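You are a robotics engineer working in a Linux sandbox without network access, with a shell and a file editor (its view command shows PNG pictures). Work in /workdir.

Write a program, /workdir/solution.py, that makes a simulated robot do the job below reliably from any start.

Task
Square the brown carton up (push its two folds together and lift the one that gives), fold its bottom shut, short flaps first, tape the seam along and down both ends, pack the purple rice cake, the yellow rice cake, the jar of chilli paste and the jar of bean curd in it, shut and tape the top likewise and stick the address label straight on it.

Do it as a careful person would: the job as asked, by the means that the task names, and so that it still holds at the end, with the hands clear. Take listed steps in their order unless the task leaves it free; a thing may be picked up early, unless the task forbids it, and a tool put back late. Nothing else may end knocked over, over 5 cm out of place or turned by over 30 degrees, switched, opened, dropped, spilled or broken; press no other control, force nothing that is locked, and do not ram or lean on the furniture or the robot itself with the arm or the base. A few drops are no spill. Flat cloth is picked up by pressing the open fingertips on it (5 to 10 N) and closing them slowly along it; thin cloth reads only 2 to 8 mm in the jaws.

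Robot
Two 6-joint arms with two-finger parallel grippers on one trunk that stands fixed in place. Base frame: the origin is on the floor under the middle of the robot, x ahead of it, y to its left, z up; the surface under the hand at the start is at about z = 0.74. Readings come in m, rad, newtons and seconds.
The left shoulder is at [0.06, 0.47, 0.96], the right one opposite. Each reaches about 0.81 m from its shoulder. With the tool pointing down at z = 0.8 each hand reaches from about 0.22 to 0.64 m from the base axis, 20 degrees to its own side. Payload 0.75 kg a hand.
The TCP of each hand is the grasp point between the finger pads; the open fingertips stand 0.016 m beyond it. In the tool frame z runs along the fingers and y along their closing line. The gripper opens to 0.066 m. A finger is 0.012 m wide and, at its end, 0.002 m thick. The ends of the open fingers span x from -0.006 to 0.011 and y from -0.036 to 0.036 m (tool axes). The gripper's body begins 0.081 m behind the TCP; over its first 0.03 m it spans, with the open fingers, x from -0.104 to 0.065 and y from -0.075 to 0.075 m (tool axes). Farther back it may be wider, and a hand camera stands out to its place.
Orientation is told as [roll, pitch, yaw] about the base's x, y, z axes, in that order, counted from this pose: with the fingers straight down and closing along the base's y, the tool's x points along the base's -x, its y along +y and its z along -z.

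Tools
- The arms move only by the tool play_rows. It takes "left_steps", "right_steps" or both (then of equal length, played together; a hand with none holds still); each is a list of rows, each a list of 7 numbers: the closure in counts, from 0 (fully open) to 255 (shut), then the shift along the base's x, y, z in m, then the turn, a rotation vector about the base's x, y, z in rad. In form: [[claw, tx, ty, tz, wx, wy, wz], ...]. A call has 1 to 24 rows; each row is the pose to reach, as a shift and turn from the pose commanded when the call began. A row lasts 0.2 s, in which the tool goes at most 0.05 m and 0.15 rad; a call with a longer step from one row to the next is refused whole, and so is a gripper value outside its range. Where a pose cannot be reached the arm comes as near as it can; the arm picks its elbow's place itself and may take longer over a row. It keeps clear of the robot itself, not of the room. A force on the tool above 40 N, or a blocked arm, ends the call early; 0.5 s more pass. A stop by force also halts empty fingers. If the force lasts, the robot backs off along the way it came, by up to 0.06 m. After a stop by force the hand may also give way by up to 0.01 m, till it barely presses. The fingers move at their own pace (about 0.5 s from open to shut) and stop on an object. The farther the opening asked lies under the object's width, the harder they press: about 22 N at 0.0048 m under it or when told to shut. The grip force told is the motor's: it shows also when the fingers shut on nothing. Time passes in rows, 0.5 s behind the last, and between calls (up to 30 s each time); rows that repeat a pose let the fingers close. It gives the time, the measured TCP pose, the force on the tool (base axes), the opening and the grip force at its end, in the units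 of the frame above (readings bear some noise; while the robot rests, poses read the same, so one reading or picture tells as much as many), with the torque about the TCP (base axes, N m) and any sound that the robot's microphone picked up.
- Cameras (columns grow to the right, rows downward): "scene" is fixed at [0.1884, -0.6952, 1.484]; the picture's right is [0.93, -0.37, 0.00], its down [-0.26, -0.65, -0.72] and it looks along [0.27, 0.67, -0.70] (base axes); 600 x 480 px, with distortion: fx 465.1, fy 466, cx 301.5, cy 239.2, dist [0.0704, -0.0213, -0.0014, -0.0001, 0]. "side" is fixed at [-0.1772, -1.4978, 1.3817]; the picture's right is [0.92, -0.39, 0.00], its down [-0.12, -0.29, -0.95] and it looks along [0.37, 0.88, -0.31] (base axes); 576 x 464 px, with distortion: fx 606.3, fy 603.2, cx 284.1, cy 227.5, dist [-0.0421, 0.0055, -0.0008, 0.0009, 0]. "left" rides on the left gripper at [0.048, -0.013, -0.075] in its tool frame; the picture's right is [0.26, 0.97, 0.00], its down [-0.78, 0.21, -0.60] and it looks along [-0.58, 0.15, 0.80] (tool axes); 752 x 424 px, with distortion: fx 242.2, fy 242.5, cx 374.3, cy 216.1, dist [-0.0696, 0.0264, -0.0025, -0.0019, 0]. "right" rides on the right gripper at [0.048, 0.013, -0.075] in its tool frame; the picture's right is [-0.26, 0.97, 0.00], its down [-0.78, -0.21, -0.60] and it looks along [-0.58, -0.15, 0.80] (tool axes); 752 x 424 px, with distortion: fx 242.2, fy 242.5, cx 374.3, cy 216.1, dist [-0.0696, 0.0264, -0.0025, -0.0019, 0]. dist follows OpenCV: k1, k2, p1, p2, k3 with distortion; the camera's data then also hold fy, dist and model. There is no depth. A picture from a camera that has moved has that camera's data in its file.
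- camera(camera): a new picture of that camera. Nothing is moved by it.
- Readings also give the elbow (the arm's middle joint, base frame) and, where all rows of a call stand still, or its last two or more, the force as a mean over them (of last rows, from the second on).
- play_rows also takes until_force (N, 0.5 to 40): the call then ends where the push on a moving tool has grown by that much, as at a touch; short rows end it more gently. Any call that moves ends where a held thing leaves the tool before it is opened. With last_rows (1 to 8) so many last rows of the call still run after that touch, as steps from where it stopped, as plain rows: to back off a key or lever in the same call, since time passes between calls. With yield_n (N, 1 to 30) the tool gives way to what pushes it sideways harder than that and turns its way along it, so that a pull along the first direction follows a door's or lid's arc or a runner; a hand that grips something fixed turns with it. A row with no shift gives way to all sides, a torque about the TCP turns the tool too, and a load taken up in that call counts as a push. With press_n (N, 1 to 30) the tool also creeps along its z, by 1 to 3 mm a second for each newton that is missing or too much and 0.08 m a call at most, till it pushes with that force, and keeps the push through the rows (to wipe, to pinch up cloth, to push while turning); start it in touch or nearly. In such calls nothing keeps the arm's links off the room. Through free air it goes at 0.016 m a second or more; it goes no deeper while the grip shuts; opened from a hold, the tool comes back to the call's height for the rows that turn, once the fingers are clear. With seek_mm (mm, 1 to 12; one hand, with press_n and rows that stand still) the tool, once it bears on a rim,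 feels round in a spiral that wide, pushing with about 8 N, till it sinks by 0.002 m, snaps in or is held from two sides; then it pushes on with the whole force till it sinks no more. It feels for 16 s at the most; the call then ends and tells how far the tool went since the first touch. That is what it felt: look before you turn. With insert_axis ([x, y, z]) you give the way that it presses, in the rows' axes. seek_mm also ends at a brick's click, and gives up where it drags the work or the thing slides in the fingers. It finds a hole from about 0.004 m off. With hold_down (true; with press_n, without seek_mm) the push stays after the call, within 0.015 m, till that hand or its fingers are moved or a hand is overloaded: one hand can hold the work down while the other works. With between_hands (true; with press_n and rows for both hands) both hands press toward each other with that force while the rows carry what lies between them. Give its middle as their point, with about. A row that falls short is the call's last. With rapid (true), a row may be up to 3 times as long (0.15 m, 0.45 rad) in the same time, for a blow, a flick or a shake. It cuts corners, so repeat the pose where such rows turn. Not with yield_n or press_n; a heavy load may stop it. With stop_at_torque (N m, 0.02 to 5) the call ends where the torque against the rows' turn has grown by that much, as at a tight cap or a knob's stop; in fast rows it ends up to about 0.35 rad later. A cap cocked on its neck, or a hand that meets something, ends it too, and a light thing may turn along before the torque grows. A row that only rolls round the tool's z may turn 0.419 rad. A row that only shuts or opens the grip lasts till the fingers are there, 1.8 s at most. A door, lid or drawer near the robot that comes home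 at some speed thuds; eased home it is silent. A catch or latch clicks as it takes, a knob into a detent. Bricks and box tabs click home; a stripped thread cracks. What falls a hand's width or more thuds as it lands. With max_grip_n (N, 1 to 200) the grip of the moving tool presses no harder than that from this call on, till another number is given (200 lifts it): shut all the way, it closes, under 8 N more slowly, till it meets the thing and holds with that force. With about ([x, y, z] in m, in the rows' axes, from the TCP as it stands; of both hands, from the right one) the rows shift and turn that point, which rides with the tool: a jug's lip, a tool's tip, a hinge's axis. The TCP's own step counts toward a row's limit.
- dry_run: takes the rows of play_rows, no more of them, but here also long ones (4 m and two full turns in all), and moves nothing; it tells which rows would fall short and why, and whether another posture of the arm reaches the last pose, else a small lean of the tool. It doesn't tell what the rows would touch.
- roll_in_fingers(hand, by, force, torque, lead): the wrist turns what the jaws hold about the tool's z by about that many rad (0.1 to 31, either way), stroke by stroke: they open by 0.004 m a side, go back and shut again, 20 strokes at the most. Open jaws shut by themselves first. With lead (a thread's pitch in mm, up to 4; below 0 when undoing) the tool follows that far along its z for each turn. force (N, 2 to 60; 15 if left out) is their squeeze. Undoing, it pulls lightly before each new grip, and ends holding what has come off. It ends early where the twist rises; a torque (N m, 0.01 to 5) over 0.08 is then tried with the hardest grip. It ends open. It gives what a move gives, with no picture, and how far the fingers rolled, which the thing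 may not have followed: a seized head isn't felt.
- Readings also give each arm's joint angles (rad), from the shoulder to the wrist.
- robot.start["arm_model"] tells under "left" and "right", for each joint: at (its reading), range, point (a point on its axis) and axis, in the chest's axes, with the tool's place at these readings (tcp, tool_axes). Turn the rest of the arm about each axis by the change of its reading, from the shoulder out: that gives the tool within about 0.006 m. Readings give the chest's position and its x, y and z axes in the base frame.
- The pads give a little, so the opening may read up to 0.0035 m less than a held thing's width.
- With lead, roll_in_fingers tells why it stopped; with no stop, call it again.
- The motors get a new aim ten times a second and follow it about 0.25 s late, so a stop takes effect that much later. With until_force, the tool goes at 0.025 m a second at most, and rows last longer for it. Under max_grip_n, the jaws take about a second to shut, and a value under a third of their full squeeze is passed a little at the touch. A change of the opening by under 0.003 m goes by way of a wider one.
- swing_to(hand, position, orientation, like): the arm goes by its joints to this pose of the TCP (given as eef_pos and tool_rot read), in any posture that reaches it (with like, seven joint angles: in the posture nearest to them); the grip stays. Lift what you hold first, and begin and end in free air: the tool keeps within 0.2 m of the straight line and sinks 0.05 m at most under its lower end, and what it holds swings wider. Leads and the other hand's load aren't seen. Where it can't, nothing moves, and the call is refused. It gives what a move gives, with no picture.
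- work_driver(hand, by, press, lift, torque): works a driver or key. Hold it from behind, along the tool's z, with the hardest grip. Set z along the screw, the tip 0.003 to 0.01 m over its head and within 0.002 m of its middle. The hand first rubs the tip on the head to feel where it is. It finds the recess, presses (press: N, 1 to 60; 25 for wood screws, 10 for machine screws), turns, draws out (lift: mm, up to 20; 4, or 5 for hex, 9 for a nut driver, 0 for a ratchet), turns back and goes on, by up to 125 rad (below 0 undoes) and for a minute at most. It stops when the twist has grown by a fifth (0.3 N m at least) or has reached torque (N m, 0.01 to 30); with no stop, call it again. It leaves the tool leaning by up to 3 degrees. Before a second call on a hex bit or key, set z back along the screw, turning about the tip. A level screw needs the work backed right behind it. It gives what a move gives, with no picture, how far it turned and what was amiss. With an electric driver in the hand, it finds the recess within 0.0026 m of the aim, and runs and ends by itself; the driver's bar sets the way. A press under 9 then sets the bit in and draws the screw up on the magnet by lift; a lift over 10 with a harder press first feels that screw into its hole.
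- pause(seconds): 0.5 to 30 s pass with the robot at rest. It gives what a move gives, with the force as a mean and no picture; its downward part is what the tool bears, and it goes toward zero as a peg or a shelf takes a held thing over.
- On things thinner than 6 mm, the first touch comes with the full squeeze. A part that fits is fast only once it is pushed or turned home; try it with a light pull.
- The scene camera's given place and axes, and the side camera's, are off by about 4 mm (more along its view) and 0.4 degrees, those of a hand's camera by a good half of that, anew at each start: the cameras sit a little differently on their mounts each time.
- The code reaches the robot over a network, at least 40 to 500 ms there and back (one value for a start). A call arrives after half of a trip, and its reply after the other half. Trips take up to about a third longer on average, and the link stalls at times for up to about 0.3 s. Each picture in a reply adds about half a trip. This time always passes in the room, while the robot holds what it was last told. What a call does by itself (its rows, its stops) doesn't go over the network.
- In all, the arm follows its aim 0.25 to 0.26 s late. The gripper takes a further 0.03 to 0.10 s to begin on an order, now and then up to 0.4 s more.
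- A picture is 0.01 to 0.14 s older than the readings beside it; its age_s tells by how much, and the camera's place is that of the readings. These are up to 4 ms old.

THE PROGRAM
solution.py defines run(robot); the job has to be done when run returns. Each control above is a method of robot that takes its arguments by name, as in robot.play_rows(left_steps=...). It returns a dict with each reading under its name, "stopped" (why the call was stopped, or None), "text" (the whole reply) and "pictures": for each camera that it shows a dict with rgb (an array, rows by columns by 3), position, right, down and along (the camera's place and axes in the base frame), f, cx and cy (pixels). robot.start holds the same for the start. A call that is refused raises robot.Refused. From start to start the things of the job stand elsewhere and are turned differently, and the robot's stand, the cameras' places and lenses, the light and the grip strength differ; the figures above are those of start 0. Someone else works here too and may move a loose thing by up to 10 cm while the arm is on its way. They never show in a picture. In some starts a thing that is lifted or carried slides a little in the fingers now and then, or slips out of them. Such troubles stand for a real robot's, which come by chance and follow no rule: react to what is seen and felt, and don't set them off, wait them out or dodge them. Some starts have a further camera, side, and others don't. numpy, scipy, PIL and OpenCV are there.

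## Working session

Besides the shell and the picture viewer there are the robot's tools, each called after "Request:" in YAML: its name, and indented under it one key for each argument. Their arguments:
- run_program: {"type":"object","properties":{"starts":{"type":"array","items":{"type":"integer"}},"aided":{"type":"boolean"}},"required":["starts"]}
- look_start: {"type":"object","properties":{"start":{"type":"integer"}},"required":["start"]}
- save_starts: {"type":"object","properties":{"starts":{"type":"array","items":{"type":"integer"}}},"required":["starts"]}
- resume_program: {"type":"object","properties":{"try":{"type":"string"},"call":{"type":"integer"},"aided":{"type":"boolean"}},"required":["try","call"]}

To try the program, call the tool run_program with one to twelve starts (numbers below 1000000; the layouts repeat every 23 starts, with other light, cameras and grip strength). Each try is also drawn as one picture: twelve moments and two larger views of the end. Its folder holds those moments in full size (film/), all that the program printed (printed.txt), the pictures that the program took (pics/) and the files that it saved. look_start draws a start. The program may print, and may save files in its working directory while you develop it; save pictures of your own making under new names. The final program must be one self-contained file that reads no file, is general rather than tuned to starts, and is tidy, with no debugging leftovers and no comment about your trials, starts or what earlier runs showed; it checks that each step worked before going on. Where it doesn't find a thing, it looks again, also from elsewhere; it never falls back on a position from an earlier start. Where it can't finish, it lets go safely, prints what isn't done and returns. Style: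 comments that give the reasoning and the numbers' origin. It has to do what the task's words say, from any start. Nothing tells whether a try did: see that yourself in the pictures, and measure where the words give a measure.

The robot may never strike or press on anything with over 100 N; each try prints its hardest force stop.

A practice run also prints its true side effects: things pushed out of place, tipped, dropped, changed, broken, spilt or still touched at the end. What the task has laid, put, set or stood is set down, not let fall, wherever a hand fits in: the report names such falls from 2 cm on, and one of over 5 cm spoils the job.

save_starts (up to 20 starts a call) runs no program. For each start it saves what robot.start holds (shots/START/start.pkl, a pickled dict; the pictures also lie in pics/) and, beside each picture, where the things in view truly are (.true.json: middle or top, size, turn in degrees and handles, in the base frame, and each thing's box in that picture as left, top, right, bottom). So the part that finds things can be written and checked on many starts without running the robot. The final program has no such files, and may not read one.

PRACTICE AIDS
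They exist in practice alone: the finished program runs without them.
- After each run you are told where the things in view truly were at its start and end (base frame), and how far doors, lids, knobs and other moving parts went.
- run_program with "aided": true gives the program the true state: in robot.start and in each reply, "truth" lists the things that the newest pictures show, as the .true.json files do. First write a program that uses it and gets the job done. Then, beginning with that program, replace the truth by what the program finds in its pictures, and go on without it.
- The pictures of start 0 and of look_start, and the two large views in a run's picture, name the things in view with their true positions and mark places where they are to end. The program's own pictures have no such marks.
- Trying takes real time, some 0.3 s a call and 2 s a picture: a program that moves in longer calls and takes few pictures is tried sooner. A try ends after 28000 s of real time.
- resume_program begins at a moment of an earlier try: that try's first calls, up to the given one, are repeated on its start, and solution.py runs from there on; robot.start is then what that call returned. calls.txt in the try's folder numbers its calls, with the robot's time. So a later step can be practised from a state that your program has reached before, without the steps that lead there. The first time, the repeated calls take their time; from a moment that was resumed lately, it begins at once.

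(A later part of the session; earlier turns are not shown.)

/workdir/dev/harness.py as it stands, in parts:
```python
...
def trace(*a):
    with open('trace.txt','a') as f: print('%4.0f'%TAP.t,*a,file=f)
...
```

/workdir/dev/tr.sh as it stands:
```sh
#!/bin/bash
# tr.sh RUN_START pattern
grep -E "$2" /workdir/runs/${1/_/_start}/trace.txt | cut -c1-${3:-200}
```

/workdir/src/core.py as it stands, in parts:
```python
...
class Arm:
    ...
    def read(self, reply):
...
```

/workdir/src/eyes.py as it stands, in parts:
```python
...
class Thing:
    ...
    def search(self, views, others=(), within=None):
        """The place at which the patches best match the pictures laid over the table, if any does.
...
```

View /workdir/pics/t.png

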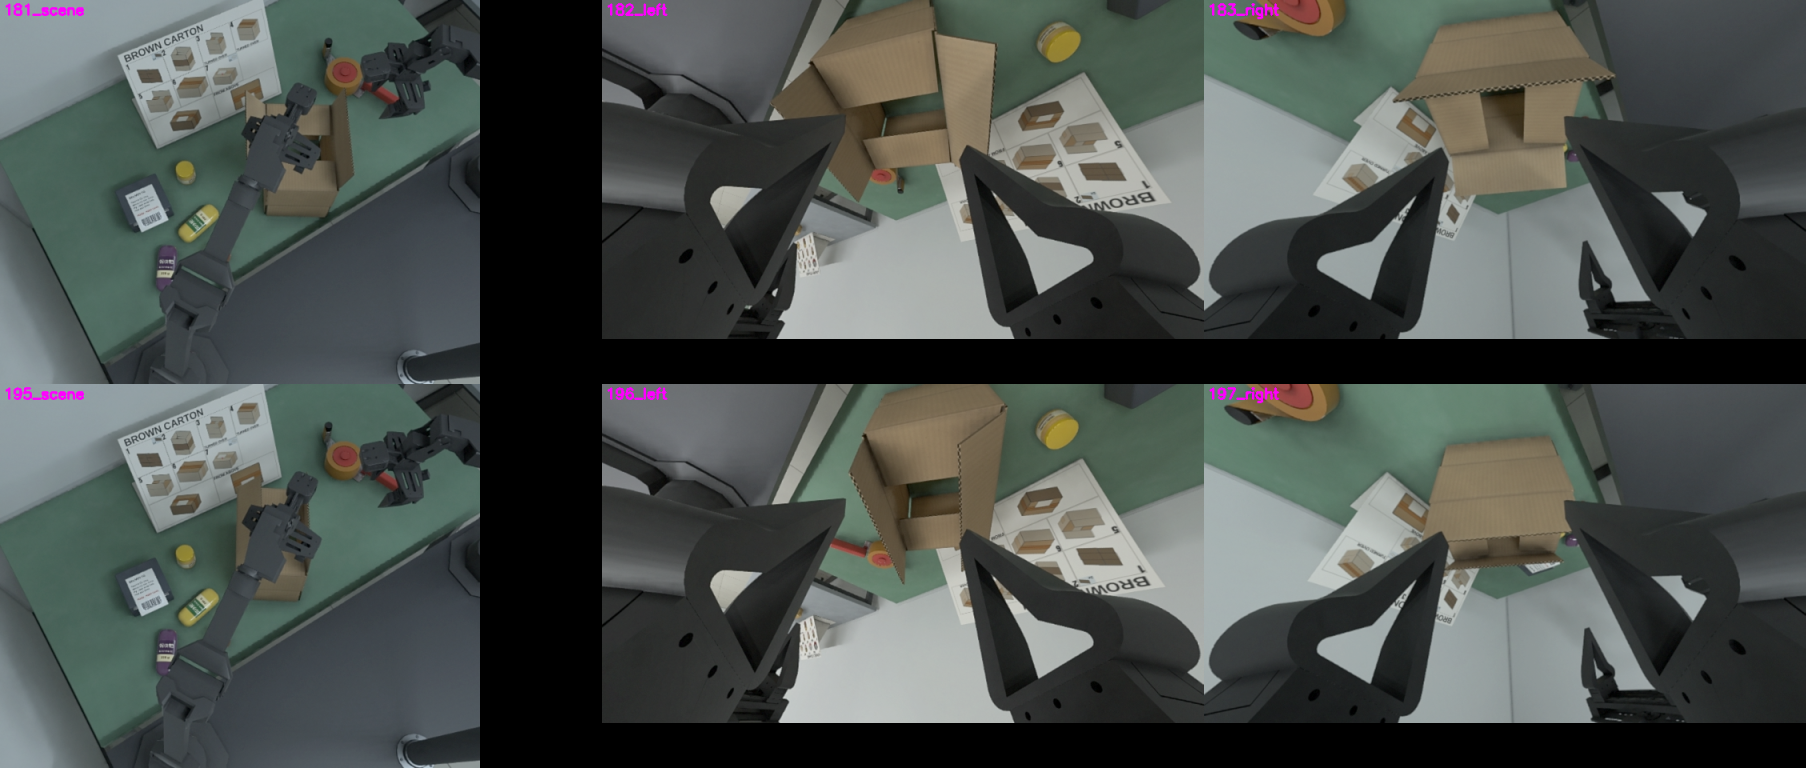

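```bash
cd /workdir; cat > dev/spreads.py <<'EOF'
import glob,re,sys
for d in sorted(sum([glob.glob('/workdir/runs/%s'%g) for g in sys.argv[1:]],[])):
    L=open(d+'/trace.txt').read().split('\n'); last=None; pend=False; stage=''
    for l in L:
        if ' done ' in l: stage=l.split()[-1]
        if ' carton [' in l and 'true' in l:
            m=re.search(r'carton \[ *([-\d.]+) +([-\d.]+) *\] \[ *([-\d.]+)',l); t=dict(re.findall(r'(\w+)=(-?\d+)',l))
            k=('fbf','bbf') if stage in('stand',) else ('ftf','btf')
            cur=(float(m[1]),float(m[2]),float(m[3]),t.get(k[0],'?'),t.get(k[1],'?'),t.get('bw'))
            if pend: print(d[-11:],stage,'R,L,bw',last[3:],'->',cur[3:],'moved',round((cur[0]-last[0])*1e3),round((cur[1]-last[1])*1e3),round(cur[2]-last[2]),e); pend=False
            last=cur
        if 'spread_long_flaps:102' in l or 'spread_long_flaps:10' in l and 'w60' in l and False: pend=True; e=re.findall(r' e(\S+)',l)
EOF
python3 dev/spreads.py '085*' '084*'; cat src/pack.py; sed -n '/def stand_on_its_top/,$p' src/square.py
```

```text
084_start26 stand R,L,bw ('-1', '0', '102') -> ('-32', '-12', '93') moved 15 17 -8 ['-17,-22,7', '2,3,5']
084_start26 over R,L,bw ('-1', '1', '92') -> ('-28', '-28', '92') moved 0 1 -1 ['-10,-14,3', '1,2,5']
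084_start27 stand R,L,bw ('0', '0', '95') -> ('-32', '-14', '86') moved 10 9 -8 ['-17,-19,4', '1,3,4']
084_start27 over R,L,bw ('3', '1', '92') -> ('-28', '-19', '92') moved 3 6 -5 ['-17,-20,4', '4,3,4']
084_start29 stand R,L,bw ('-1', '0', '100') -> ('-31', '-17', '92') moved 27 -16 -12 ['-19,-20,4', '-1,2,3']
084_start30 stand R,L,bw ('-1', '1', '95') -> ('-32', '-11', '91') moved 18 24 -4 ['-15,-17,8', '1,2,3']
084_start30 over R,L,bw ('-1', '1', '92') -> ('-27', '-18', '92') moved 9 12 -4 ['-19,-23,8', '2,2,4']
084_start31 stand R,L,bw ('-1', '1', '98') -> ('-30', '-13', '92') moved 13 15 -3 ['-16,-18,4', '1,2,6']
084_start31 over R,L,bw ('-1', '1', '92') -> ('-25', '-25', '92') moved 6 0 0 ['-9,-13,4', '1,4,5']
084_start32 stand R,L,bw ('-1', '0', '94') -> ('-31', '-15', '90') moved 12 15 -3 ['-16,-19,2', '2,2,3']
084_start33 stand R,L,bw ('2', '0', '105') -> ('-31', '-14', '97') moved 16 15 -4 ['-18,-21,6', '1,4,4']
084_start33 over R,L,bw ('-0', '1', '92') -> ('-26', '-26', '92') moved 3 3 -1 ['-10,-11,4', '4,4,5']
084_start34 stand R,L,bw ('-2', '21', '100') -> ('-31', '-9', '91') moved 11 13 -9 ['-18,-19,5', '1,1,4']
084_start34 over R,L,bw ('-1', '1', '92') -> ('-27', '-27', '92') moved -2 1 -1 ['-9,-12,3', '2,2,4']
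085_start29 stand R,L,bw ('-1', '-0', '101') -> ('-31', '-14', '94') moved 34 -7 -6 ['-18,-21,8', '-1,4,4']
085_start29 over R,L,bw ('-1', '1', '92') -> ('-29', '-26', '92') moved 4 0 0 ['-12,-13,3', '0,2,3']
085_start36 stand R,L,bw ('1', '0', '107') -> ('-30', '-13', '95') moved 16 12 -5 ['-19,-23,6', '3,3,4']
085_start37 stand R,L,bw ('-1', '-1', '100') -> ('-32', '-10', '92') moved 21 24 -7 ['-17,-18,7', '2,2,3']
085_start37 stand R,L,bw ('-32', '-11', '102') -> ('-36', '-11', '93') moved 19 24 -7 ['-16,-16,4', '3,1,1']
085_start38 stand R,L,bw ('-1', '0', '103') -> ('-31', '-14', '94') moved 10 8 -5 ['-20,-22,5', '0,3,3']
085_start38 over R,L,bw ('-1', '1', '92') -> ('-29', '-24', '92') moved 3 2 -2 ['-12,-16,5', '2,2,4']
085_start39 stand R,L,bw ('1', '0', '95') -> ('-32', '-17', '90') moved 13 7 -5 ['-17,-17,3', '1,3,3']
085_start39 over R,L,bw ('-1', '1', '92') -> ('-28', '-27', '92') moved 1 0 1 ['-8,-9,2', '3,3,4']
085_start40 stand R,L,bw ('-1', '1', '98') -> ('-32', '-12', '92') moved 16 19 -4 ['-17,-21,5', '2,3,2']
085_start40 over R,L,bw ('-1', '1', '92') -> ('-27', '-26', '92') moved 3 2 0 ['-12,-14,4', '3,2,5']
085_start43 stand R,L,bw ('-1', '18', '100') -> ('-13', '-37', '88') moved -23 -36 -11 ['-4,-4,0', '0,1,2']
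085_start44 stand R,L,bw ('1', '1', '100') -> ('-33', '-14', '92') moved 14 16 -7 ['-19,-20,3', '-1,1,4']
085_start44 over R,L,bw ('-1', '1', '92') -> ('-28', '-28', '92') moved 4 -1 -1 ['-9,-13,3', '2,2,4']
085_start46 stand R,L,bw ('1', '0', '104') -> ('-32', '-13', '94') moved 14 13 -8 ['-18,-25,4', '2,3,3']
085_start46 over R,L,bw ('-1', '1', '92') -> ('-27', '-27', '92') moved 1 1 0 ['-11,-14,3', '2,4,5']
085_start47 stand R,L,bw ('-0', '-0', '95') -> ('-33', '-12', '89') moved 17 18 -6 ['-13,-18,6', '2,3,3']
085_start47 over R,L,bw ('-1', '1', '91') -> ('-28', '-28', '91') moved 3 3 -1 ['-12,-13,2', '2,3,3']
085_start48 stand R,L,bw ('0', '22', '100') -> ('-28', '-15', '93') moved 9 12 -7 ['-18,-17,3', '2,4,6']
085_start48 over R,L,bw ('-1', '1', '92') -> ('-24', '-24', '92') moved 2 3 -2 ['-9,-12,12', '3,3,6']
085_start53 stand R,L,bw ('-1', '1', '94') -> ('-32', '-11', '91') moved 20 25 -3 ['-16,-17,5', '2,1,4']
085_start53 over R,L,bw ('-1', '1', '92') -> ('-31', '-12', '92') moved 19 18 -5 ['-17,-20,2', '1,6,2']
085_start53 over R,L,bw ('-31', '-12', '92') -> ('-33', '-12', '92') moved 15 23 -4 ['-15,-18,2', '3,1,3']
085_start53 over R,L,bw ('-33', '-12', '92') -> ('-33', '-12', '92') moved 8 21 -5 ['-18,-18,5', '2,0,5']
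from fold import *

# ---------------------------------------------------------------- packing


def put_in(w, thing, side):
    """Cakes lie side by side at the near end, jars stand at the far end; `side` is -1 or 1."""
    left, place = w.left, w.carton.place
    u, pitch = place.u, packing_pitch(thing)
    # The hand turns or rolls a little, which keeps its rail in the middle of the opening.
    if is_jar(thing):
        R, at, slant = turn(u, side * 7) @ turn(Z, side * 20) @ frame(lean(u, pitch), -u), place.at(0.068, side * 0.031, 0.049), 0.025
    else:
        R, at, slant = turn(u, side * 13) @ frame(lean(u, pitch), -u), place.at(-0.03, side * 0.029, 0.033), 0
    over = Way(place.at(-0.02, 0, 0.245), frame(lean(u, 26), -u))
    entry, low = Way(at - u * slant + Z * 0.12, R), Way(at - u * slant * 0.4 + Z * 0.04, R)
    w.travel({left: over}, pace=0.7)
    w.go({left: entry}, within=0.003)
    w.move({left: [low, Way(at, R)]}, step=0.01)
    if left.behind()[2] < -0.02:
        w.go({left: [entry, over]}, step=0.02)
        raise Failed("the %s does not go down into the carton" % thing.name)
    left.empty()
    w.grip(left, 0.062)
    thing.place = Place(*at[:2], place.yaw)
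    w.move({left: [low, entry, over]}, step=0.02)


def pack(w):
    carton = w.carton

    def packed(thing):
        return np.all(np.abs(carton.place.local(thing.place.centre)[:2]) < (LENGTH / 2, WIDTH / 2))

    if max(carton.long) > -15:
        spread_long_flaps(w)
    w.rest(w.right)
    for thing, side in zip(w.goods, (-1, 1, -1, 1)):
        if not packed(thing):
            pitch = packing_pitch(thing)
            if best_grasp(w, w.room, thing, thing.place, (pitch,))[1] < 0.004:
                move_aside(w, thing)
            pick(w, thing, (pitch,))
            put_in(w, thing, side)
        w.room.drop(thing.name)
    views = w.stand_back(carton.at())
    w.see_carton(views)
    for thing in w.goods:
        if not thing.search(views, w.alike(thing), 0.06) and w.find(thing, views) and not packed(thing):
            raise Failed("the %s lies outside the carton" % thing.name)
def stand_on_its_top(w):
    """Lift the carton by both short bottom flaps; it swings down and is set on its top flaps."""
    end, grip = w.plan.standing, -0.119

    def pinch(place, v, height, turned=0.0, gap=None, back=0.0):
        """The left wrist can follow less than half of the carton's turn."""
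        return {arm: Way(place.at(-arm.side * LENGTH / 2, v, height) - R[:, 2] * back, R, gap=gap)
                for arm, part in zip(w.arms, (0.44, 1)) for R in [turn(place.u, -turned * part) @ frame(lean(place.v, 48), -place.v)]}

    for _ in range(3):
        # The hands' cameras stand out 0.095 m behind the pinch and have to stay in front of the arms' plate;
        # so the fingers also come in high.
        if min(way.p[0] for way in pinch(w.tube[0], grip, 0).values()) < SLAB[:, 0].max() + 0.1:
            push_tube_away(w)
        place, angle = w.tube
        start = place.moved(u=0.1 / np.tan(np.radians(angle)))
        w.travel(pinch(start, -0.14, 0.2, 0, 0.05, 0.04))
        w.go([pinch(start, grip, 0.126, back=0.045), pinch(start, grip, 0.126), pinch(start, grip, 0.095)], within=0.002)
        # The right hand turns the carton; the left grip is so light that its flap turns between the pads.
        w.move(pinch(start, grip, 0.095, gap=0.0), hold=5, max_grip_n=2)
        w.grip(w.right, 0.0, max_grip_n=15)
        # The turn keeps just behind what the rise allows, so the far end skims the table.
        w.move([pinch(start.toward(end, t), grip * (1 - t), height, turned) for t, height, turned in
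                ((0.1, 0.15, 10), (0.3, 0.22, 28), (0.6, 0.27, 52), (0.85, 0.29, 70), (1, 0.29, 84))], step=0.02)
        w.grip(w.right, 0.0, max_grip_n=2)
        standing = HEIGHT / 2 + FLAP + 0.0055 - grip
        w.move(pinch(end, 0, standing, 84), step=0.01)
        w.move(pinch(end, 0, standing, 84, 0.03), hold=2, max_grip_n=200)
        w.go(pinch(end, 0, standing, 70, back=0.05))
        w.carton = Carton(end, UPSIDE_DOWN)
        w.expect()
        views = w.stand_back(w.carton.at())
        try:
            w.see_carton(views)
            return
        except Failed:
            see_tube(w, views)
    raise Failed("the carton could not be stood on its top")
```

```bash
cd /workdir; dev/tr.sh 085_44 "spread_long| carton \[" 230 | sed -n 2,16p; sed -n '/def patch/,/^def /p' dev/harness.py | head -60; grep -n "def line" -A12 dev/harness.py | head -40
```

```text
  74 find flat carton [  0.44  -0.14 -92.94]  431/0.99
  78 find flat carton [  0.44  -0.15 -92.84] err 1,3,0 450/0.95
 119 carton [ 0.446 -0.116] [-93.  26.] 365/0.99 true u6 v-2 yaw0 tilt0 bbf=0 btf=0 bw=154 fbf=0 lbf=0 lw=26 rbf=0 rtf=-0 rw=26
 172 carton [ 0.437 -0.126] [-94.  93.] 285/0.93 true u5 v1 yaw0 tilt0 bbf=0 btf=0 bw=87 lbf=0 ltf=0 lw=93 rbf=0 rtf=-0 rw=93
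 204 carton [ 0.401 -0.08 ] [-91.  -1.  -2.  -0.   0.  -0.] 532/0.91 true u9 v-3 yaw0 tilt90 bbf=1 bw=89 fbf=0 lbf=-1 ltf=0 lw=91 rbf=1 rtf=-0 rw=91
 207 carton [ 0.399 -0.081] [-91.  -1.  -2.  -0.   0.   0.] 491/0.91 true u8 v-2 yaw0 tilt90 bbf=1 bw=89 fbf=0 lbf=-1 ltf=0 lw=91 rbf=1 rtf=-0 rw=91
 226 carton [ 0.428 -0.037] [-37.  12.  -4.  -0.   1.   1.] 532/0.89 true u-17 v-8 yaw-0 tilt90 bbf=1 bw=102 fbf=1 ftf=-1 lbf=-1 ltf=0 lw=78 rbf=1 rw=78
 248 carton [ 0.409 -0.023] [-31.  11.  -3.  -0.   1.   1.] 505/0.87 true u-14 v-7 yaw0 tilt90 bbf=1 bw=100 fbf=1 ftf=0 lbf=-1 ltf=0 lw=80 rbf=1 rw=80
 258 #136 spread_long_flaps:100 l p407.9,54.7,1052.7 e-1,0,-3 F-3,2,0 w60 | r p341.6,-59.3,1055.2 e1,-1,0 F-1,-2,-1 w0
 259 #137 spread_long_flaps:101 l p409.9,55.7,1041.0 e1,1,1 F-4,4,-3 w60 | r p341.9,-58.4,1037.4 e2,0,-3 F2,4,1 w0
 260 #138 spread_long_flaps:101 r p340.4,-59.6,1039.6 e0,-1,-1 F3,4,0 w0
 265 #139 spread_long_flaps:102 l p427.7,95.8,970.5 e-19,-20,3 F-1,-8,4 w60 | r p302.4,-118.5,972.0 e-1,1,4 F4,5,3 w0
 267 #140 spread_long_flaps:103 l p433.7,94.6,1042.8 e0,0,0 F-4,4,-2 w60 | r p316.0,-98.6,1044.0 e0,0,2 F-2,-4,-2 w0
 274 carton [ 0.423 -0.007] [-38.   2.  -4.  -1. -34. -16.] 493/0.84 true u-4 v-9 yaw-0 tilt90 bbf=-14 bw=92 fbf=-33 ftf=-1 lbf=-1 ltf=0 lw=88 rbf=1 rw=88
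 294 carton [ 0.396 -0.086] [-90.   3.  -5.  -0. -33. -16.] 524/0.88 true u2 v-5 yaw0 tilt90 bbf=-14 bw=93 fbf=-32 lbf=-1 ltf=0 lw=87 rbf=1 rtf=-0 rw=87
```

```bash
cd /workdir; dev/tr.sh 085_37 "bend_short_flaps:119| carton \[|FAILED|done|drag_by_flap:73" 200 | sed -n '/done stand/,$p' | head -50
```

```text
 179 done stand
 182 carton [ 0.405 -0.074] [-88.   3.   3.  -6.   1.  -2.] 550/0.92 true u1 v-7 yaw1 tilt90 bbf=-1 bw=92 fbf=1 lbf=1 ltf=-0 lw=88 rbf=-1 rtf=0 rw=88
 193 #123 drag_by_flap:73 r p378.4,-111.0,1001.8 e-2,1,1 F-2,-3,-1 w2
 199 carton [ 0.419 -0.026] [-30.   9.  -0.  -5.  -2.  -1.] 586/0.89 true u-19 v-4 yaw1 tilt90 bbf=-1 bw=99 fbf=-1 ftf=0 lbf=1 ltf=-0 lw=81 rbf=-1 rw=81
 211 #134 drag_by_flap:73 r p378.4,-115.8,1000.4 e2,-2,-1 F4,4,2 w2
 217 carton [ 0.405 -0.019] [-33.  10.   1.  -4.  -2.  -1.] 524/0.93 true u-16 v-5 yaw2 tilt90 bbf=-1 bw=100 fbf=-1 ftf=0 lbf=1 ltf=-0 lw=80 rbf=-1 rw=80
 238 carton [0.426 0.005] [-40.   2.  -0.  -3. -34. -12.] 575/0.96 true u-8 v-3 yaw2 tilt90 bbf=-10 bw=92 fbf=-32 ftf=-1 lbf=1 ltf=-0 lw=88 rbf=-1 rw=88
 251 #154 drag_by_flap:73 r p270.0,-106.1,994.1 e1,3,4 F0,-2,1 w2
 256 carton [ 0.399 -0.072] [-90.   3.   1.  -4. -30. -12.] 564/0.93 true u0 v-9 yaw1 tilt90 bbf=-10 bw=92 fbf=-29 ftf=2 lbf=1 ltf=-0 lw=88 rbf=-1 rw=88
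 266 #163 bend_short_flaps:119 l p406.3,28.9,984.6 e7,8,-1 F-2,8,0 w10 | r p401.7,-170.1,981.7 e3,-6,-4 F-3,-6,0 w10
 267 #164 bend_short_flaps:119 l p424.8,19.4,949.2 e26,26,-6 F-2,15,1 w10 | r p412.7,-152.6,960.1 e14,-16,5 F-3,-12,12 w10
 276 carton [ 0.387 -0.119] [-82.  10.  -1.  30. -31. -11.] 472/0.81 true u-11 v-11 yaw2 tilt90 bbf=-11 bw=101 fbf=-29 ftf=0 lbf=2 ltf=-0 lw=79 rbf=32 rw=79
 299 #178 drag_by_flap:73 r p360.3,-138.7,989.5 e-3,2,-3 F-2,-3,-2 w2
 306 carton [ 0.41  -0.032] [-33.  12.   0.  32. -33.  -9.] 597/0.91 true u-19 v-6 yaw1 tilt90 bbf=-11 bw=102 fbf=-32 ftf=0 lbf=1 ltf=-0 lw=78 rbf=32 rw=78
 327 carton [ 0.429 -0.008] [-40.   3.  -0.  32. -37. -12.] 595/0.93 true u-8 v-4 yaw2 tilt90 bbf=-11 bw=93 fbf=-36 ftf=-0 lbf=1 ltf=-0 lw=87 rbf=32 rw=87
 339 #196 drag_by_flap:73 r p268.2,-111.1,990.1 e1,2,2 F0,-2,3 w2
 344 carton [ 0.394 -0.075] [-91.   3.   1.  31. -33. -13.] 495/0.86 true u-2 v-10 yaw1 tilt90 bbf=-11 bw=93 fbf=-32 lbf=1 ltf=-0 lw=87 rbf=32 rtf=0 rw=87
 353 #205 bend_short_flaps:119 l p393.9,17.6,983.1 e-2,0,-2 F-2,5,0 w10 | r p390.6,-167.4,982.7 e-1,1,-3 F-2,-3,0 w9
 354 #206 bend_short_flaps:119 l p392.1,-11.5,951.9 e-3,-1,-3 F-3,4,-1 w10 | r p388.3,-138.7,950.8 e-4,1,-5 F-2,-2,-1 w9
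 356 #207 bend_short_flaps:119 l p400.1,-7.9,917.7 e5,1,13 F-3,4,9 w10 | r p392.8,-146.6,899.6 e1,-5,-5 F-2,-3,0 w9
 365 carton [ 0.383 -0.149] [-89.   5.  -3.  34. -33. -12.] 489/0.83 true u-7 v-6 yaw1 tilt90 bbf=-11 bw=95 fbf=-32 ftf=2 lbf=1 ltf=-0 lw=85 rbf=33 rw=85
 383 #218 drag_by_flap:73 r p274.1,-117.6,990.7 e3,-2,0 F0,-4,2 w2
 388 carton [ 0.389 -0.089] [-88.  12.   0.  32. -31. -11.] 499/0.85 true u-13 v-9 yaw2 tilt90 bbf=-11 bw=103 fbf=-31 lbf=1 ltf=-0 lw=77 rbf=33 rtf=0 rw=77
 398 #227 bend_short_flaps:119 l p384.6,1.6,983.3 e-1,-2,-2 F-2,5,-1 w10 | r p391.0,-179.6,983.0 e-1,2,-2 F-3,-4,0 w10
 399 #228 bend_short_flaps:119 l p407.8,-2.9,945.9 e21,21,-9 F-2,16,1 w10 | r p405.4,-167.5,961.7 e14,-14,6 F-4,-13,11 w10
 409 carton [ 0.379 -0.142] [-78.  11.  -2.  35. -32. -14.] 451/0.81 true u-17 v-8 yaw2 tilt90 bbf=-14 bw=102 fbf=-31 ftf=0 lbf=2 ltf=-0 lw=78 rbf=35 rw=78
 426 #241 drag_by_flap:73 r p274.1,-111.9,994.8 e3,-1,3 F-1,-4,3 w2
 431 carton [ 0.389 -0.088] [-90.  16.  -1.  37. -29. -12.] 468/0.80 true u-23 v-7 yaw2 tilt90 bbf=-14 bw=109 fbf=-30 ftf=-0 lbf=2 ltf=-0 lw=71 rbf=35 rw=71
 440 #250 bend_short_flaps:119 l p386.9,4.0,983.8 e-2,0,-2 F-1,4,0 w10 | r p388.6,-180.7,982.1 e0,0,-3 F-3,-4,0 w10
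 441 #251 bend_short_flaps:119 l p411.8,-1.4,948.0 e23,22,-7 F-1,14,1 w10 | r p403.3,-165.5,966.5 e14,-12,11 F-4,-13,17 w10
 444 FAILED in bottom  fold:138
 458 carton [ 0.364 -0.132] [-75.  18.  -1.  34. -28. -14.] 374/0.69 true u-23 v-3 yaw2 tilt90 bbf=-15 bw=108 fbf=-30 ftf=1 lbf=2 ltf=-0 lw=72 rbf=35 rw=72
 477 #271 drag_by_flap:73 r p276.2,-109.3,999.3 e1,2,6 F-2,-4,5 w2
 481 carton [ 0.387 -0.083] [-90.  20.  -0.  36. -25. -13.] 476/0.77 true u-24 v-5 yaw2 tilt90 bbf=-15 bw=112 fbf=-28 ftf=-1 lbf=2 ltf=-0 lw=68 rbf=35 rw=68
 493 #282 bend_short_flaps:119 l p384.6,8.6,984.1 e-2,-1,-1 F-3,5,-1 w10 | r p385.5,-173.8,983.1 e-2,1,-2 F-3,-2,0 w11
 494 #283 bend_short_flaps:119 l p408.0,3.4,947.1 e21,21,-8 F-1,13,0 w10 | r p400.2,-159.3,966.4 e13,-12,11 F-4,-13,16 w11
 503 carton [ 0.368 -0.126] [-76.  17.  -1.  34. -27. -15.] 400/0.72 true u-22 v-6 yaw2 tilt90 bbf=-15 bw=108 fbf=-28 ftf=1 lbf=2 ltf=-0 lw=72 rbf=35 rw=72
 521 #294 drag_by_flap:73 r p278.3,-111.4,995.1 e2,0,1 F-2,-3,2 w3
 525 carton [ 0.387 -0.082] [-90.  18.   1.  36. -26. -14.] 467/0.76 true u-22 v-7 yaw2 tilt90 bbf=-15 bw=109 fbf=-28 ftf=0 lbf=2 ltf=-0 lw=71 rbf=35 rw=71
 534 #304 bend_short_flaps:119 l p384.3,10.2,983.8 e-2,0,-2 F-3,4,-1 w10 | r p386.8,-172.1,983.6 e-1,3,-2 F-2,-2,0 w10
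 536 #305 bend_short_flaps:119 l p408.0,3.9,947.9 e22,21,-7 F-2,13,0 w10 | r p402.1,-158.4,966.4 e15,-12,11 F-4,-13,14 w10
 546 carton [ 0.369 -0.129] [-76.  16.  -1.  35. -27. -15.] 387/0.67 true u-23 v-5 yaw2 tilt90 bbf=-16 bw=107 fbf=-28 ftf=1 lbf=2 ltf=-0 lw=73 rbf=35 rw=73
 562 #318 drag_by_flap:73 r p277.0,-109.3,996.3 e1,1,2 F-1,-4,2 w2
 566 carton [ 0.389 -0.081] [-90.  16.  -1.  36. -28. -14.] 492/0.78 true u-21 v-9 yaw1 tilt90 bbf=-16 bw=108 fbf=-28 ftf=0 lbf=2 ltf=-0 lw=72 rbf=35 rw=72
 576 #327 bend_short_flaps:119 l p388.3,10.2,982.4 e-1,-1,-3 F-2,4,-1 w10 | r p388.1,-172.2,982.4 e-1,2,-3 F-3,-4,0 w10
 577 #328 bend_short_flaps:119 l p411.4,5.2,948.4 e22,22,-7 F-1,12,0 w10 | r p404.2,-158.7,965.5 e15,-13,10 F-3,-10,13 w10
 586 carton [ 0.372 -0.124] [-77.  16.  -0.  34. -28. -15.] 410/0.75 true u-20 v-9 yaw2 tilt90 bbf=-16 bw=107 fbf=-28 ftf=1 lbf=2 ltf=-0 lw=73 rbf=35 rw=73
 603 #339 drag_by_flap:73 r p274.7,-109.1,994.0 e-1,2,0 F-1,-4,1 w3
 608 carton [ 0.385 -0.086] [-90.  18.   0.  36. -27. -14.] 459/0.78 true u-25 v-8 yaw2 tilt90 bbf=-16 bw=109 fbf=-28 ftf=1 lbf=2 ltf=-0 lw=71 rbf=35 rw=71
 618 #349 bend_short_flaps:119 l p383.6,5.0,984.1 e-1,-1,-1 F-2,4,0 w10 | r p383.9,-178.5,982.5 e-1,0,-3 F-2,-2,-1 w10
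```

```bash
cd /workdir; cat src/eyes.py
```

```text
from motion import *

# ---------------------------------------------------------------- finding things

CELL = 0.004
GRID = np.stack(np.meshgrid(np.arange(0.05, 0.95, CELL), np.arange(-0.8, 0.7, CELL), TABLE, indexing="ij"), -1)[:, :, 0]


def oblong(length, width, u0=0.0, v0=0.0, hollow=None):
    """A region in a thing's own axes; with `hollow` only a rim of that width."""
    def region(u, v):
        depth = np.minimum(length / 2 - np.abs(u - u0), width / 2 - np.abs(v - v0))
        return (depth > 0) & (depth < (hollow or 1))
    return region


def ring(inner, outer, u0=0.0, v0=0.0):
    return lambda u, v: np.abs(np.hypot(u - u0, v - v0) - (inner + outer) / 2) <= (outer - inner) / 2


class Thing:
    """Something on the table: what it looks like and where it was last seen.

    Its patches (colours, height, region, weight) serve the search; its outline, in `colours`
    against what is `behind` it, serves the fit."""

    def __init__(self, name, shape, colours, patches, yaws=(0,), convex=True, behind=(GREEN,), face=None):
        self.name, self.shape, self.colours, self.patches, self.yaws = name, shape, colours, patches, yaws
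        self.convex, self.behind, self.face = convex, behind, face or shape
        self.place = None

    def search(self, views, others=(), within=None):
        """The place at which the patches best match the pictures laid over the table, if any does.

        A pixel counts for a patch where it has the patch's colour, and against it where the table shows."""
        free = [~view.silhouette(others, 2) if others else True for view in views]
        maps = []
        for colours, height, _, _ in self.patches:
            votes = np.array([view.sample((view.shows(*colours) & clear) * 1 - (view.shows(GREEN) & (GREEN not in colours)),
                                          GRID + Z * height) for view, clear in zip(views, free)])
            voters = len(views) if GREEN in colours else np.maximum(np.abs(votes).sum(axis=0), 1)
            maps.append((votes.sum(axis=0) / voters).astype(np.float32))
        near = np.linalg.norm(GRID - self.place.centre, axis=2) < within if within else True
        steps = np.arange(-66, 67) * CELL
        offsets = np.stack(np.meshgrid(steps, steps, 0.0, indexing="ij"), -1)[:, :, 0]
        best, place = 0.0, None
        for yaw in self.yaws:
            u, v, _ = np.moveaxis(offsets @ turn(Z, yaw), -1, 0)
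            scores = []
            for evidence, (_, _, region, weight) in zip(maps, self.patches):
                kernel = region(u, v).astype(np.float32)
                scores.append(cv2.filter2D(evidence, -1, kernel / kernel.sum(), borderType=cv2.BORDER_CONSTANT) * weight)
            # The first patch has to be there: at least a quarter of it.
            score = np.where(near & (scores[0] > 0.25 * self.patches[0][3]), sum(scores), 0)
            if score.max() > best:
                best, place = score.max(), Place(*GRID.reshape(-1, 3)[score.argmax(), :2], yaw)
        return place

    def fit(self, views, place, others=(), trusted=None):
        outlines = outlines_of(views, self.face(place), self.colours, others, self.convex, self.behind)
        return Fit(lambda *values: self.face(Place(*values)), place.values, (0.02, 0.02, 15), outlines, trusted)


def outlines_of(views, parts, colours, others=(), convex=False, behind=(GREEN,), slack=0.015):
    """In each picture the border of the coloured pieces that lie mostly where the parts are expected."""
    outlines = []
    for view in views:
        distance = np.linalg.norm(np.vstack(parts).mean(axis=0) - view.position)
        expected = view.silhouette(parts, slack * view.f / distance)
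        mask = view.shows(*colours) & ~(view.silhouette(others, 2) if others else np.False_)
        # Closing joins across creases and gaps; opening takes off the fringes of other things.
        pieces = [piece for piece in blobs(grow(grow(grow(grow(mask, -1), 3), -4), 2), 25)
                  if (piece & expected).sum() > 0.6 * piece.sum()]
        if pieces:
            mask = grow(np.any(pieces, axis=0), 1) & mask | np.any(pieces, axis=0)
            if convex:
                hull = cv2.convexHull(np.argwhere(mask)[:, ::-1].astype(np.int32))
                mask = cv2.fillConvexPoly(np.zeros(mask.shape, np.uint8), hull, 1) > 0
            outlines.append(view.outline(mask, behind))
    return outlines


def flap_ends_in(views, parts):
    """In each picture the cut edges on large pieces of card near where the ends of the carton's flaps are expected."""
    edges = []
    for view in views:
        distance = np.linalg.norm(np.vstack(parts).mean(axis=0) - view.position)
        card = np.any(blobs(grow(grow(grow(view.shows(BROWN, ORANGE), 2), -8), 6), 1500), axis=0)
        within = card & view.silhouette([flap[1::2] for flap in parts[1:]], 0.04 * view.f / distance)
        if within.any():
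            edges.append(view.cut_edges(within))
    return edges


def contrast_along(view, place, height, reach, slant):
    """The contrast on lines along a carton, 0.001 m apart and up to `reach` to either side; and the lines' points."""
    contrast = cv2.GaussianBlur(np.hypot(*np.gradient(view.light)), (0, 0), 1.5)
    u, v = np.meshgrid(np.linspace(-0.115, 0.035, 60), np.arange(-reach, reach + 0.0005, 0.001))
    points = place.centre + np.stack([u, v + slant * (u + 0.08), 0 * u + height], axis=-1) @ place.axes.T
    return np.median(view.sample(contrast, points), axis=1), points


def seam_in(view, aligned, place, height):
    """The line where the long flaps meet, as an outline; it is empty if the line doesn't stand out."""
    lines, points = max((contrast_along(aligned, place, height, 0.012, slant) for slant in np.linspace(-0.06, 0.06, 13)),
                        key=lambda found: found[0].max())
    pixels = aligned.project(points[lines.argmax()])[:None if lines.max() > 2.5 * np.median(lines) else 0]
    return view, pixels, np.ones(len(pixels), bool)


def cake(name, colour):
    """A band of print runs round its middle, so the ends count most."""
    return Thing(name, cake_shape, (colour,), [((colour,), 0.022, oblong(0.112, 0.04), 0.5),
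                                               ((colour,), 0.022, oblong(0.026, 0.036, 0.043), 0.5),
                                               ((colour,), 0.022, oblong(0.026, 0.036, -0.043), 0.5),
                                               ((GREEN,), 0.015, oblong(0.16, 0.09, hollow=0.012), 0.3)], range(-90, 90, 10))


def jar(name, colour):
    return Thing(name, jar_shape, (colour,), [((colour,), JAR_HEIGHT, ring(0, 0.021), 1),
                                              ((GREEN,), JAR_HEIGHT, ring(0.03, 0.04), 0.5)])


def things_of_the_job():
    """In the order of the search: what is found first hides its colours from the later ones."""
    return [
        Thing("flat carton", flat_shape, (BROWN,), [((BROWN,), 0.012, oblong(0.4, 0.27), 1),
                                                    ((GREEN,), 0.005, oblong(0.46, 0.33, hollow=0.02), 0.5)],
              range(-135, -44, 5)),
        Thing("tape gun", gun_shape, (RED, ORANGE), [((ORANGE,), 0.053, ring(0.04, 0.053, *ROLL[:2]), 1),
                                                     ((RED,), 0.053, ring(0, 0.034, *ROLL[:2]), 1),
                                                     ((RED,), 0.04, oblong(0.125, 0.018, *HANDLE[:2]), 1)],
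              range(-180, 180, 6), convex=False),
        cake("purple rice cake", PURPLE), cake("yellow rice cake", YELLOW),
        jar("jar of chilli paste", RED), jar("jar of bean curd", YELLOW),
        Thing("leaflet", leaflet_shape, (), [((LIGHT,), 0.015, oblong(0.03, 0.39, 0.02), 1),
                                             ((GREEN,), 0, oblong(0.03, 0.41, -0.02), 1),
                                             ((CREAM, BROWN), 0.13, oblong(0.08, 0.39, 0.08), 3)], range(-40, 41, 4)),
        Thing("label feeder", feeder_shape, (LIGHT,), [((LIGHT,), FEEDER[2], oblong(0.108, 0.07), 1),
                                                       ((DARK,), FEEDER[2], oblong(0.115, 0.108, 0.026, hollow=0.014), 1),
                                                       ((GREEN,), 0.04, oblong(0.23, 0.2, 0.015, hollow=0.02), 0.7)],
              range(-60, 61, 6), convex=False, behind=(GREEN, DARK), face=label_shape)]


class Carton:
    """The squared carton: its place, the height of its rim, the angles of its upper flaps and how far it is out of square."""

    def __init__(self, place, rim):
        self.place, self.rim, self.short, self.long, self.skew = place, rim, (0, 0), (0, 0), 0.0

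    def shape(self, x, y, yaw, skew, *angles):
        place = Place(x, y, yaw)
        return [points + np.outer(place.local(points)[:, 1], place.u) * np.radians(skew)
                for points in carton_shape(place, self.rim, angles[:2], angles[2:])]

    @property
    def values(self):
        return vec(*self.place.values, self.skew, *self.short, *self.long)

    def at(self, u=0.0, v=0.0, z=0.0):
        """A point counted from the middle of the rim."""
        return self.place.at(u, v, self.rim + z)


class Worker(Robot):
    """The robot with its cameras and what it knows of the things."""

    def __init__(self, robot):
        super().__init__(robot)
        self.casts = {name: colour_cast(picture["rgb"]) for name, picture in robot.start["pictures"].items()}
        self.scene_error = np.zeros(6)
        self.things = {thing.name: thing for thing in things_of_the_job()}
        self.flat, self.gun, *_, self.leaflet, self.feeder = self.things.values()
        self.goods = [thing for name, thing in self.things.items() if "cake" in name or "jar" in name]
        self.table = self.plan = self.tube = self.carton = None

    def view(self, name, arm=None):
        return View(self.robot.camera(camera=name)["pictures"][name], self.casts[name], arm)

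    def look(self, *arms):
        """Pictures from the scene camera and from these hands."""
        return [self.view("scene").corrected(self.scene_error)] + [self.view(arm.name, arm) for arm in arms]

    def gaze(self, arm, target, toward, pitch, distance):
        """A way point from which the hand's camera has the target in the clear strip beside the fingers.

        The hand leans by `pitch` toward the level direction, or further if it has no room like that."""
        toward = unit(toward * vec(1, 1, 0))
        point = vec(0.048, -0.013 * arm.side, -0.075) + vec(-0.3, 0.12 * arm.side, 1) * (distance + 0.075)
        ways = [Way(target, frame(lean(toward, pitch + more), -toward), point, gap=FULL_OPENING) for more in (0, 7, -7, 14, 21, 28)]
        return max(ways, key=lambda way: min(self.room.room_for(arm, [way]), 0.03))

    def alike(self, thing):
        """The parts of other things that could be mistaken for this one."""
        colours = set(thing.patches[0][0] + thing.colours) if thing.colours else {BROWN}
        return [part for other in self.things.values() if other is not thing and other.place
                and colours & set(other.colours) for part in other.shape(other.place)]

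    def find(self, thing, views, within=None, trusted=None):
        """Search the pictures for the thing and fit its outline. Returns the fit, or None if it doesn't show."""
        others = self.alike(thing)
        place = thing.search(views, others, within)
        if place is None:
            return None
        if thing.colours:
            fit = thing.fit(views, place, others, trusted)
            # The yellow jar can pass for a cake's end; the true cake then is the next best match and has the longer outline.
            if thing.name == "yellow rice cake" and not within:
                second = thing.search(views, others + thing.shape(place)) or place
                fit = max(fit, thing.fit(views, second, others, trusted), key=lambda fit: fit.support * fit.agreement ** 2)
            if fit.support < 25 or fit.agreement < (0.82 if thing.shape is jar_shape else 0.5):
                return None
            place = Place(*fit.values)
        self.note(thing, place)
        return fit if thing.colours else True

    def survey(self):
        """Look over the table, from further poses until everything has been found."""
        views = [View(self.robot.start["pictures"]["scene"], self.casts["scene"])]
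        for count, (x, y, pitch, yaw) in enumerate(((0.27, 0.16, -3, -15), (0.33, 0.37, -3, -20), (0.42, 0.25, -12, 0),
                                                    (0.3, 0.15, 10, 30), (0.4, 0.45, 15, -45))):
            self.travel({arm: Way(vec(x, y * arm.side, 1.13), turn(Z, yaw * arm.side) @ turn(Y, -pitch) @ DOWN, gap=FULL_OPENING)
                         for arm in self.arms})
            views += [self.view(arm.name, arm) for arm in self.arms]
            views += [self.view("scene")] if count % 2 else []
            fit = count and self.find(self.flat, views)
            if not fit:
                continue
            # The large carton shows how each camera is off, so the small things agree between the pictures.
            aligned = [fit.corrected(view) for view in views]
            self.scene_error = fit.errors.get("scene", self.scene_error)
            for thing in self.things.values():
                if thing is not self.flat:
                    self.note(thing, None)
            missing = [thing.name for thing in self.things.values() if thing is not self.flat and not self.find(thing, aligned)]
            if set(missing) <= {"leaflet"}:
                green = blobs(grow(np.any([view.sample(view.shows(GREEN), GRID, False) for view in aligned], axis=0), -2), 1000)
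                self.table = ConvexHull(GRID[np.any(green, axis=0)][:, :2]).equations
                return
        raise Failed("not everything was found on the table")

    def on_table(self, points):
        """How far the outermost point lies within the table's edge."""
        return -(points[:, :2] @ self.table[:, :2].T + self.table[:, 2]).max()

    def find_again(self, thing, arm):
        """Look for a thing that is not where it was: round its last place first, then over the whole table."""
        for x, y, within in ((*thing.place.centre[:2], 0.18), (0.4, 0.3 * arm.side, None), (0.55, 0.1 * arm.side, None),
                             (0.3, 0.05 * arm.side, None)):
            target = vec(np.clip(x, 0.3, 0.58), y, TABLE)
            self.travel({arm: self.gaze(arm, target, target - arm.shoulder, 5, 0.3)})
            if self.find(thing, self.look(arm), within):
                return
        raise Failed("the %s is nowhere to be seen" % thing.name)

    def stand_back(self, target):
        """Both hands go where their cameras see the target from either side; returns the pictures."""
        self.travel({arm: self.gaze(arm, target, X * 0.5 - Y * arm.side, 20, 0.27) for arm in self.arms})
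        return self.look(*self.arms)

    def rest(self, *arms):
        self.travel({arm: Way(vec(0.3, 0.4 * arm.side, 1.08), DOWN, gap=FULL_OPENING) for arm in arms})

    def best_fit(self, views, shape, guesses, spread, flap_ends=False):
        """The best fit of a shape of the carton from these guesses; if none serves, from wherever card shows."""
        gun = gun_shape(self.gun.place) if self.gun.place else ()

        def fit_from(start):
            parts = shape(*start)
            return Fit(shape, start, spread, outlines_of(views, parts, (BROWN, ORANGE), gun) + (flap_ends_in(views, parts) if flap_ends else []))

        # Wherever it has got to, it stands where no picture shows the table.
        votes = sum(view.sample(view.shows(BROWN) * 1 - view.shows(GREEN) * 2, GRID + Z * 0.06) for view in views)
        depth = cv2.GaussianBlur(np.maximum(votes, 0).astype(np.float32) ** 5, (0, 0), 0.06 / CELL)
        seen = GRID.reshape(-1, 3)[depth.argmax(), :2] - guesses[0][:2]
        fits = []
        for (dx, dy), turned in [((0, 0), 0)] + [(seen, turned) for turned in (0, 20, -20, 40, -40, 60, -60, 80, -80)]:
            fits += [fit_from(vec(x + dx, y + dy, yaw + turned, *rest)) for x, y, yaw, *rest in guesses]
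            best = max(fits, key=lambda fit: fit.support * fit.agreement)
            if best.support > 60 and best.agreement > 0.72:
                break
        # A fit that has come far began with the wrong outlines, so it is done again from there.
        before = guesses[0]
        for _ in range(3):
            if not Place(*best.values[:3]).near(Place(*before[:3]), 0.015, 5):
                before = best.values
                best = max(best, fit_from(vec(*before[:3], *guesses[0][3:])), fit_from(before), key=lambda fit: fit.support * fit.agreement)
        return best

    def fit_carton(self, *model):
        """The same for a shape that the carton is known to have."""
        fit = self.best_fit(*model)
        if fit.support < 40 or fit.agreement < 0.6:
            raise Failed("the carton does not look as it should")
        self.room.put("carton", fit.parts)
        return fit

    def expect(self, **changes):
        """Take note of what has been done to the carton."""
        vars(self.carton).update(changes)
        self.room.put("carton", self.carton.shape(*self.carton.values))

    def fit_on_carton(self, views, shape, spread, outline, behind=(GREEN,), seam_views=()):
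        """Fit a thing together with the shut carton, whose outline and seam show how the cameras are off.

        shape(place, *values) gives the thing's parts for a place of the carton, and outline(parts, carton's parts)
        its outlines. Returns the values, or None if the thing doesn't show."""
        height = self.carton.rim + BOARD / 2

        def both(x, y, yaw, *values):
            place = Place(x, y, yaw)
            return [place.box((LENGTH, WIDTH / 2, 0.001), v=WIDTH / 4, z=height - 0.001), *carton_shape(place, height), *shape(place, *values)]

        def chosen(outlines, which):
            return [(*outline[:3], lambda parts: parts[which]) for outline in outlines]

        guess, seams = vec(*self.carton.place.values, *np.zeros(len(spread))), []
        parts = both(*guess)
        for _ in range(2):
            carton = chosen(outlines_of(views, parts[1:2], (BROWN, ORANGE), parts[2:], behind=behind), slice(1, 2))
            thing = chosen(outline(parts[2:], parts[1:2]), slice(2, None))
            fit = Fit(both, guess, (0.008, 0.008, 3, *spread), thing + carton + seams)
            parts, place = fit.parts, Place(*fit.values[:3])
            seams = chosen([seam_in(view, fit.corrected(view), place, height) for view in seam_views], slice(1))
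        if fit.support < 120 or fit.agreeing[:sum(len(outline[1]) for outline in thing)].sum() < 40:
            return None
        self.expect(place=place)
        return fit.values[3:]

    def see_carton(self, views=None, long=()):
        """Measure the carton's place and flaps; without pictures given, from poses that suit.

        `long` lists the angles at which the long flaps may stand, if that is in doubt."""
        carton = self.carton
        if views is None:
            views = self.stand_back(carton.at(z=-0.02))
        if long:
            fit = self.fit_carton(views, carton.shape, [(*carton.values[:6], angle, angle) for angle in long], (0.02, 0.02, 5, 3) + (0.1,) * 4)
            carton.place, carton.long = Place(*fit.values[:3]), fit.values[6:]
        # Flaps that lie level hardly show in the outline, so they are left as they are.
        fit = self.fit_carton(views, carton.shape, [carton.values], (0.02, 0.02, 5, 3, *np.where(carton.values[4:] > 80, 0.1, 8)), min(carton.long) < 80)
        carton.place, carton.skew, carton.short, carton.long = Place(*fit.values[:3]), fit.values[3], fit.values[4:6], fit.values[6:]
```

```bash
cd /workdir; cat dev/tapes.py; grep -n "def true_roller" -A14 dev/*.py | cut -c1-220; python3 dev/tapes.py '085_start47' | cut -c1-200 | head -90
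```

```text
"""per stroke: true roller at the stations and the result"""
import sys,glob,re
for d in sorted(sum([glob.glob('/workdir/runs/'+g) for g in sys.argv[1:]],[])):
    row=[]; 
    for l in open(d+'/trace.txt'):
        m=re.match(r" *(\d+) +true (lay_\w+|roll_on_wall):(\d+) \('([-\d,]+)', array\(\[(.*?)\]\), (-?\d+)\)",l)
        if m: row.append((m[2],int(m[3]),[int(x) for x in m[4].split(',')],[int(float(x)) for x in m[5].split(',')],int(m[6])))
        m=re.match(r" *(\d+) alignR moved (\S+) left over (\S+)",l)
        if m: row.append(('A',0,m[2],m[3],0))
        if 'probe' in l and len(l)<14: row.append(('P',0,0,0,0))
        if 'does not show' in l: row.append(('A',0,'x','x',0))
        m=re.match(r" *(\d+) bare (.*)",l)
        if m:
            s=''
            last={}
            for r in row:
                if r[0] not in 'AP': last[(r[0],r[1])]=r
            for r in row:
                if r[0]=='P': s+=' P'
                elif r[0]=='A': s+=' A[%s]'%(r[3])
                else: s+=' %s(%d,%d,%d r%d)'%(r[0][4],*r[2],r[3][1])
            print(d[-11:].replace('_start','_'),s,'=>',m[2].replace("'",'')); row=[]
dev/harness.py:129:def true_roller(w):
dev/harness.py-130-    """roller in the true carton's axes from its rim, and the gun's roll/yaw against the carton"""
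dev/harness.py-131-    g,P=true_gun(w),true_carton(w)
dev/harness.py-132-    if g is None or P is None: return None
dev/harness.py-133-    a=g[1][:,2]@P.axes
dev/harness.py-134-    return P.local(g[0]+g[1]@ROLLER)-Z*w.carton.rim,np.degrees(np.arcsin(a[[0,2]])),round(np.degrees(np.arctan2(g[1][:,0]@P.u,-g[1][2,0])))
085_47  _(138,0,-52 r0) _(137,-1,-3 r0) _(138,4,-30 r0) _(136,4,-3 r0) t(77,1,13 r0) t(78,-1,13 r1) A[-2,0,-9] t(53,3,13 r0) t(-88,6,13 r0) n(-69,0,14 r-2) n(-73,-3,12 r-1) _(-136,9,-42 r-1) _(-135,11
085_47  _(137,-1,-56 r0) _(135,-6,-15 r-1) _(135,-2,-35 r-3) _(134,-4,-19 r-3) t(71,-2,12 r1) t(71,-9,12 r2) A[-3,0,-9] t(80,4,12 r0) t(78,2,12 r0) A[-10,1,-7] t(49,3,12 r0) t(-92,9,12 r0) n(-76,-6,12
085_47  _(134,1,-49 r-1) _(135,-1,-10 r-2) _(134,2,-33 r-3) _(134,1,-39 r-3) _(133,-3,-25 r-3) t(71,-6,13 r2) t(72,-7,12 r2) A[-4,2,-9] t(81,7,13 r-1) t(81,-1,13 r1) A[-12,4,-8] t(71,10,12 r-1) t(68,4
085_47  _(134,-2,-56 r-1) _(134,-7,-17 r-2) _(134,-1,-37 r-3) _(135,-1,-21 r-4) t(71,-1,12 r1) t(71,-7,12 r2) A[-4,2,-10] t(77,8,13 r-1) t(78,1,12 r0) A[-12,6,-8] t(72,9,12 r-1) t(71,5,12 r0) A[-14,7,
```

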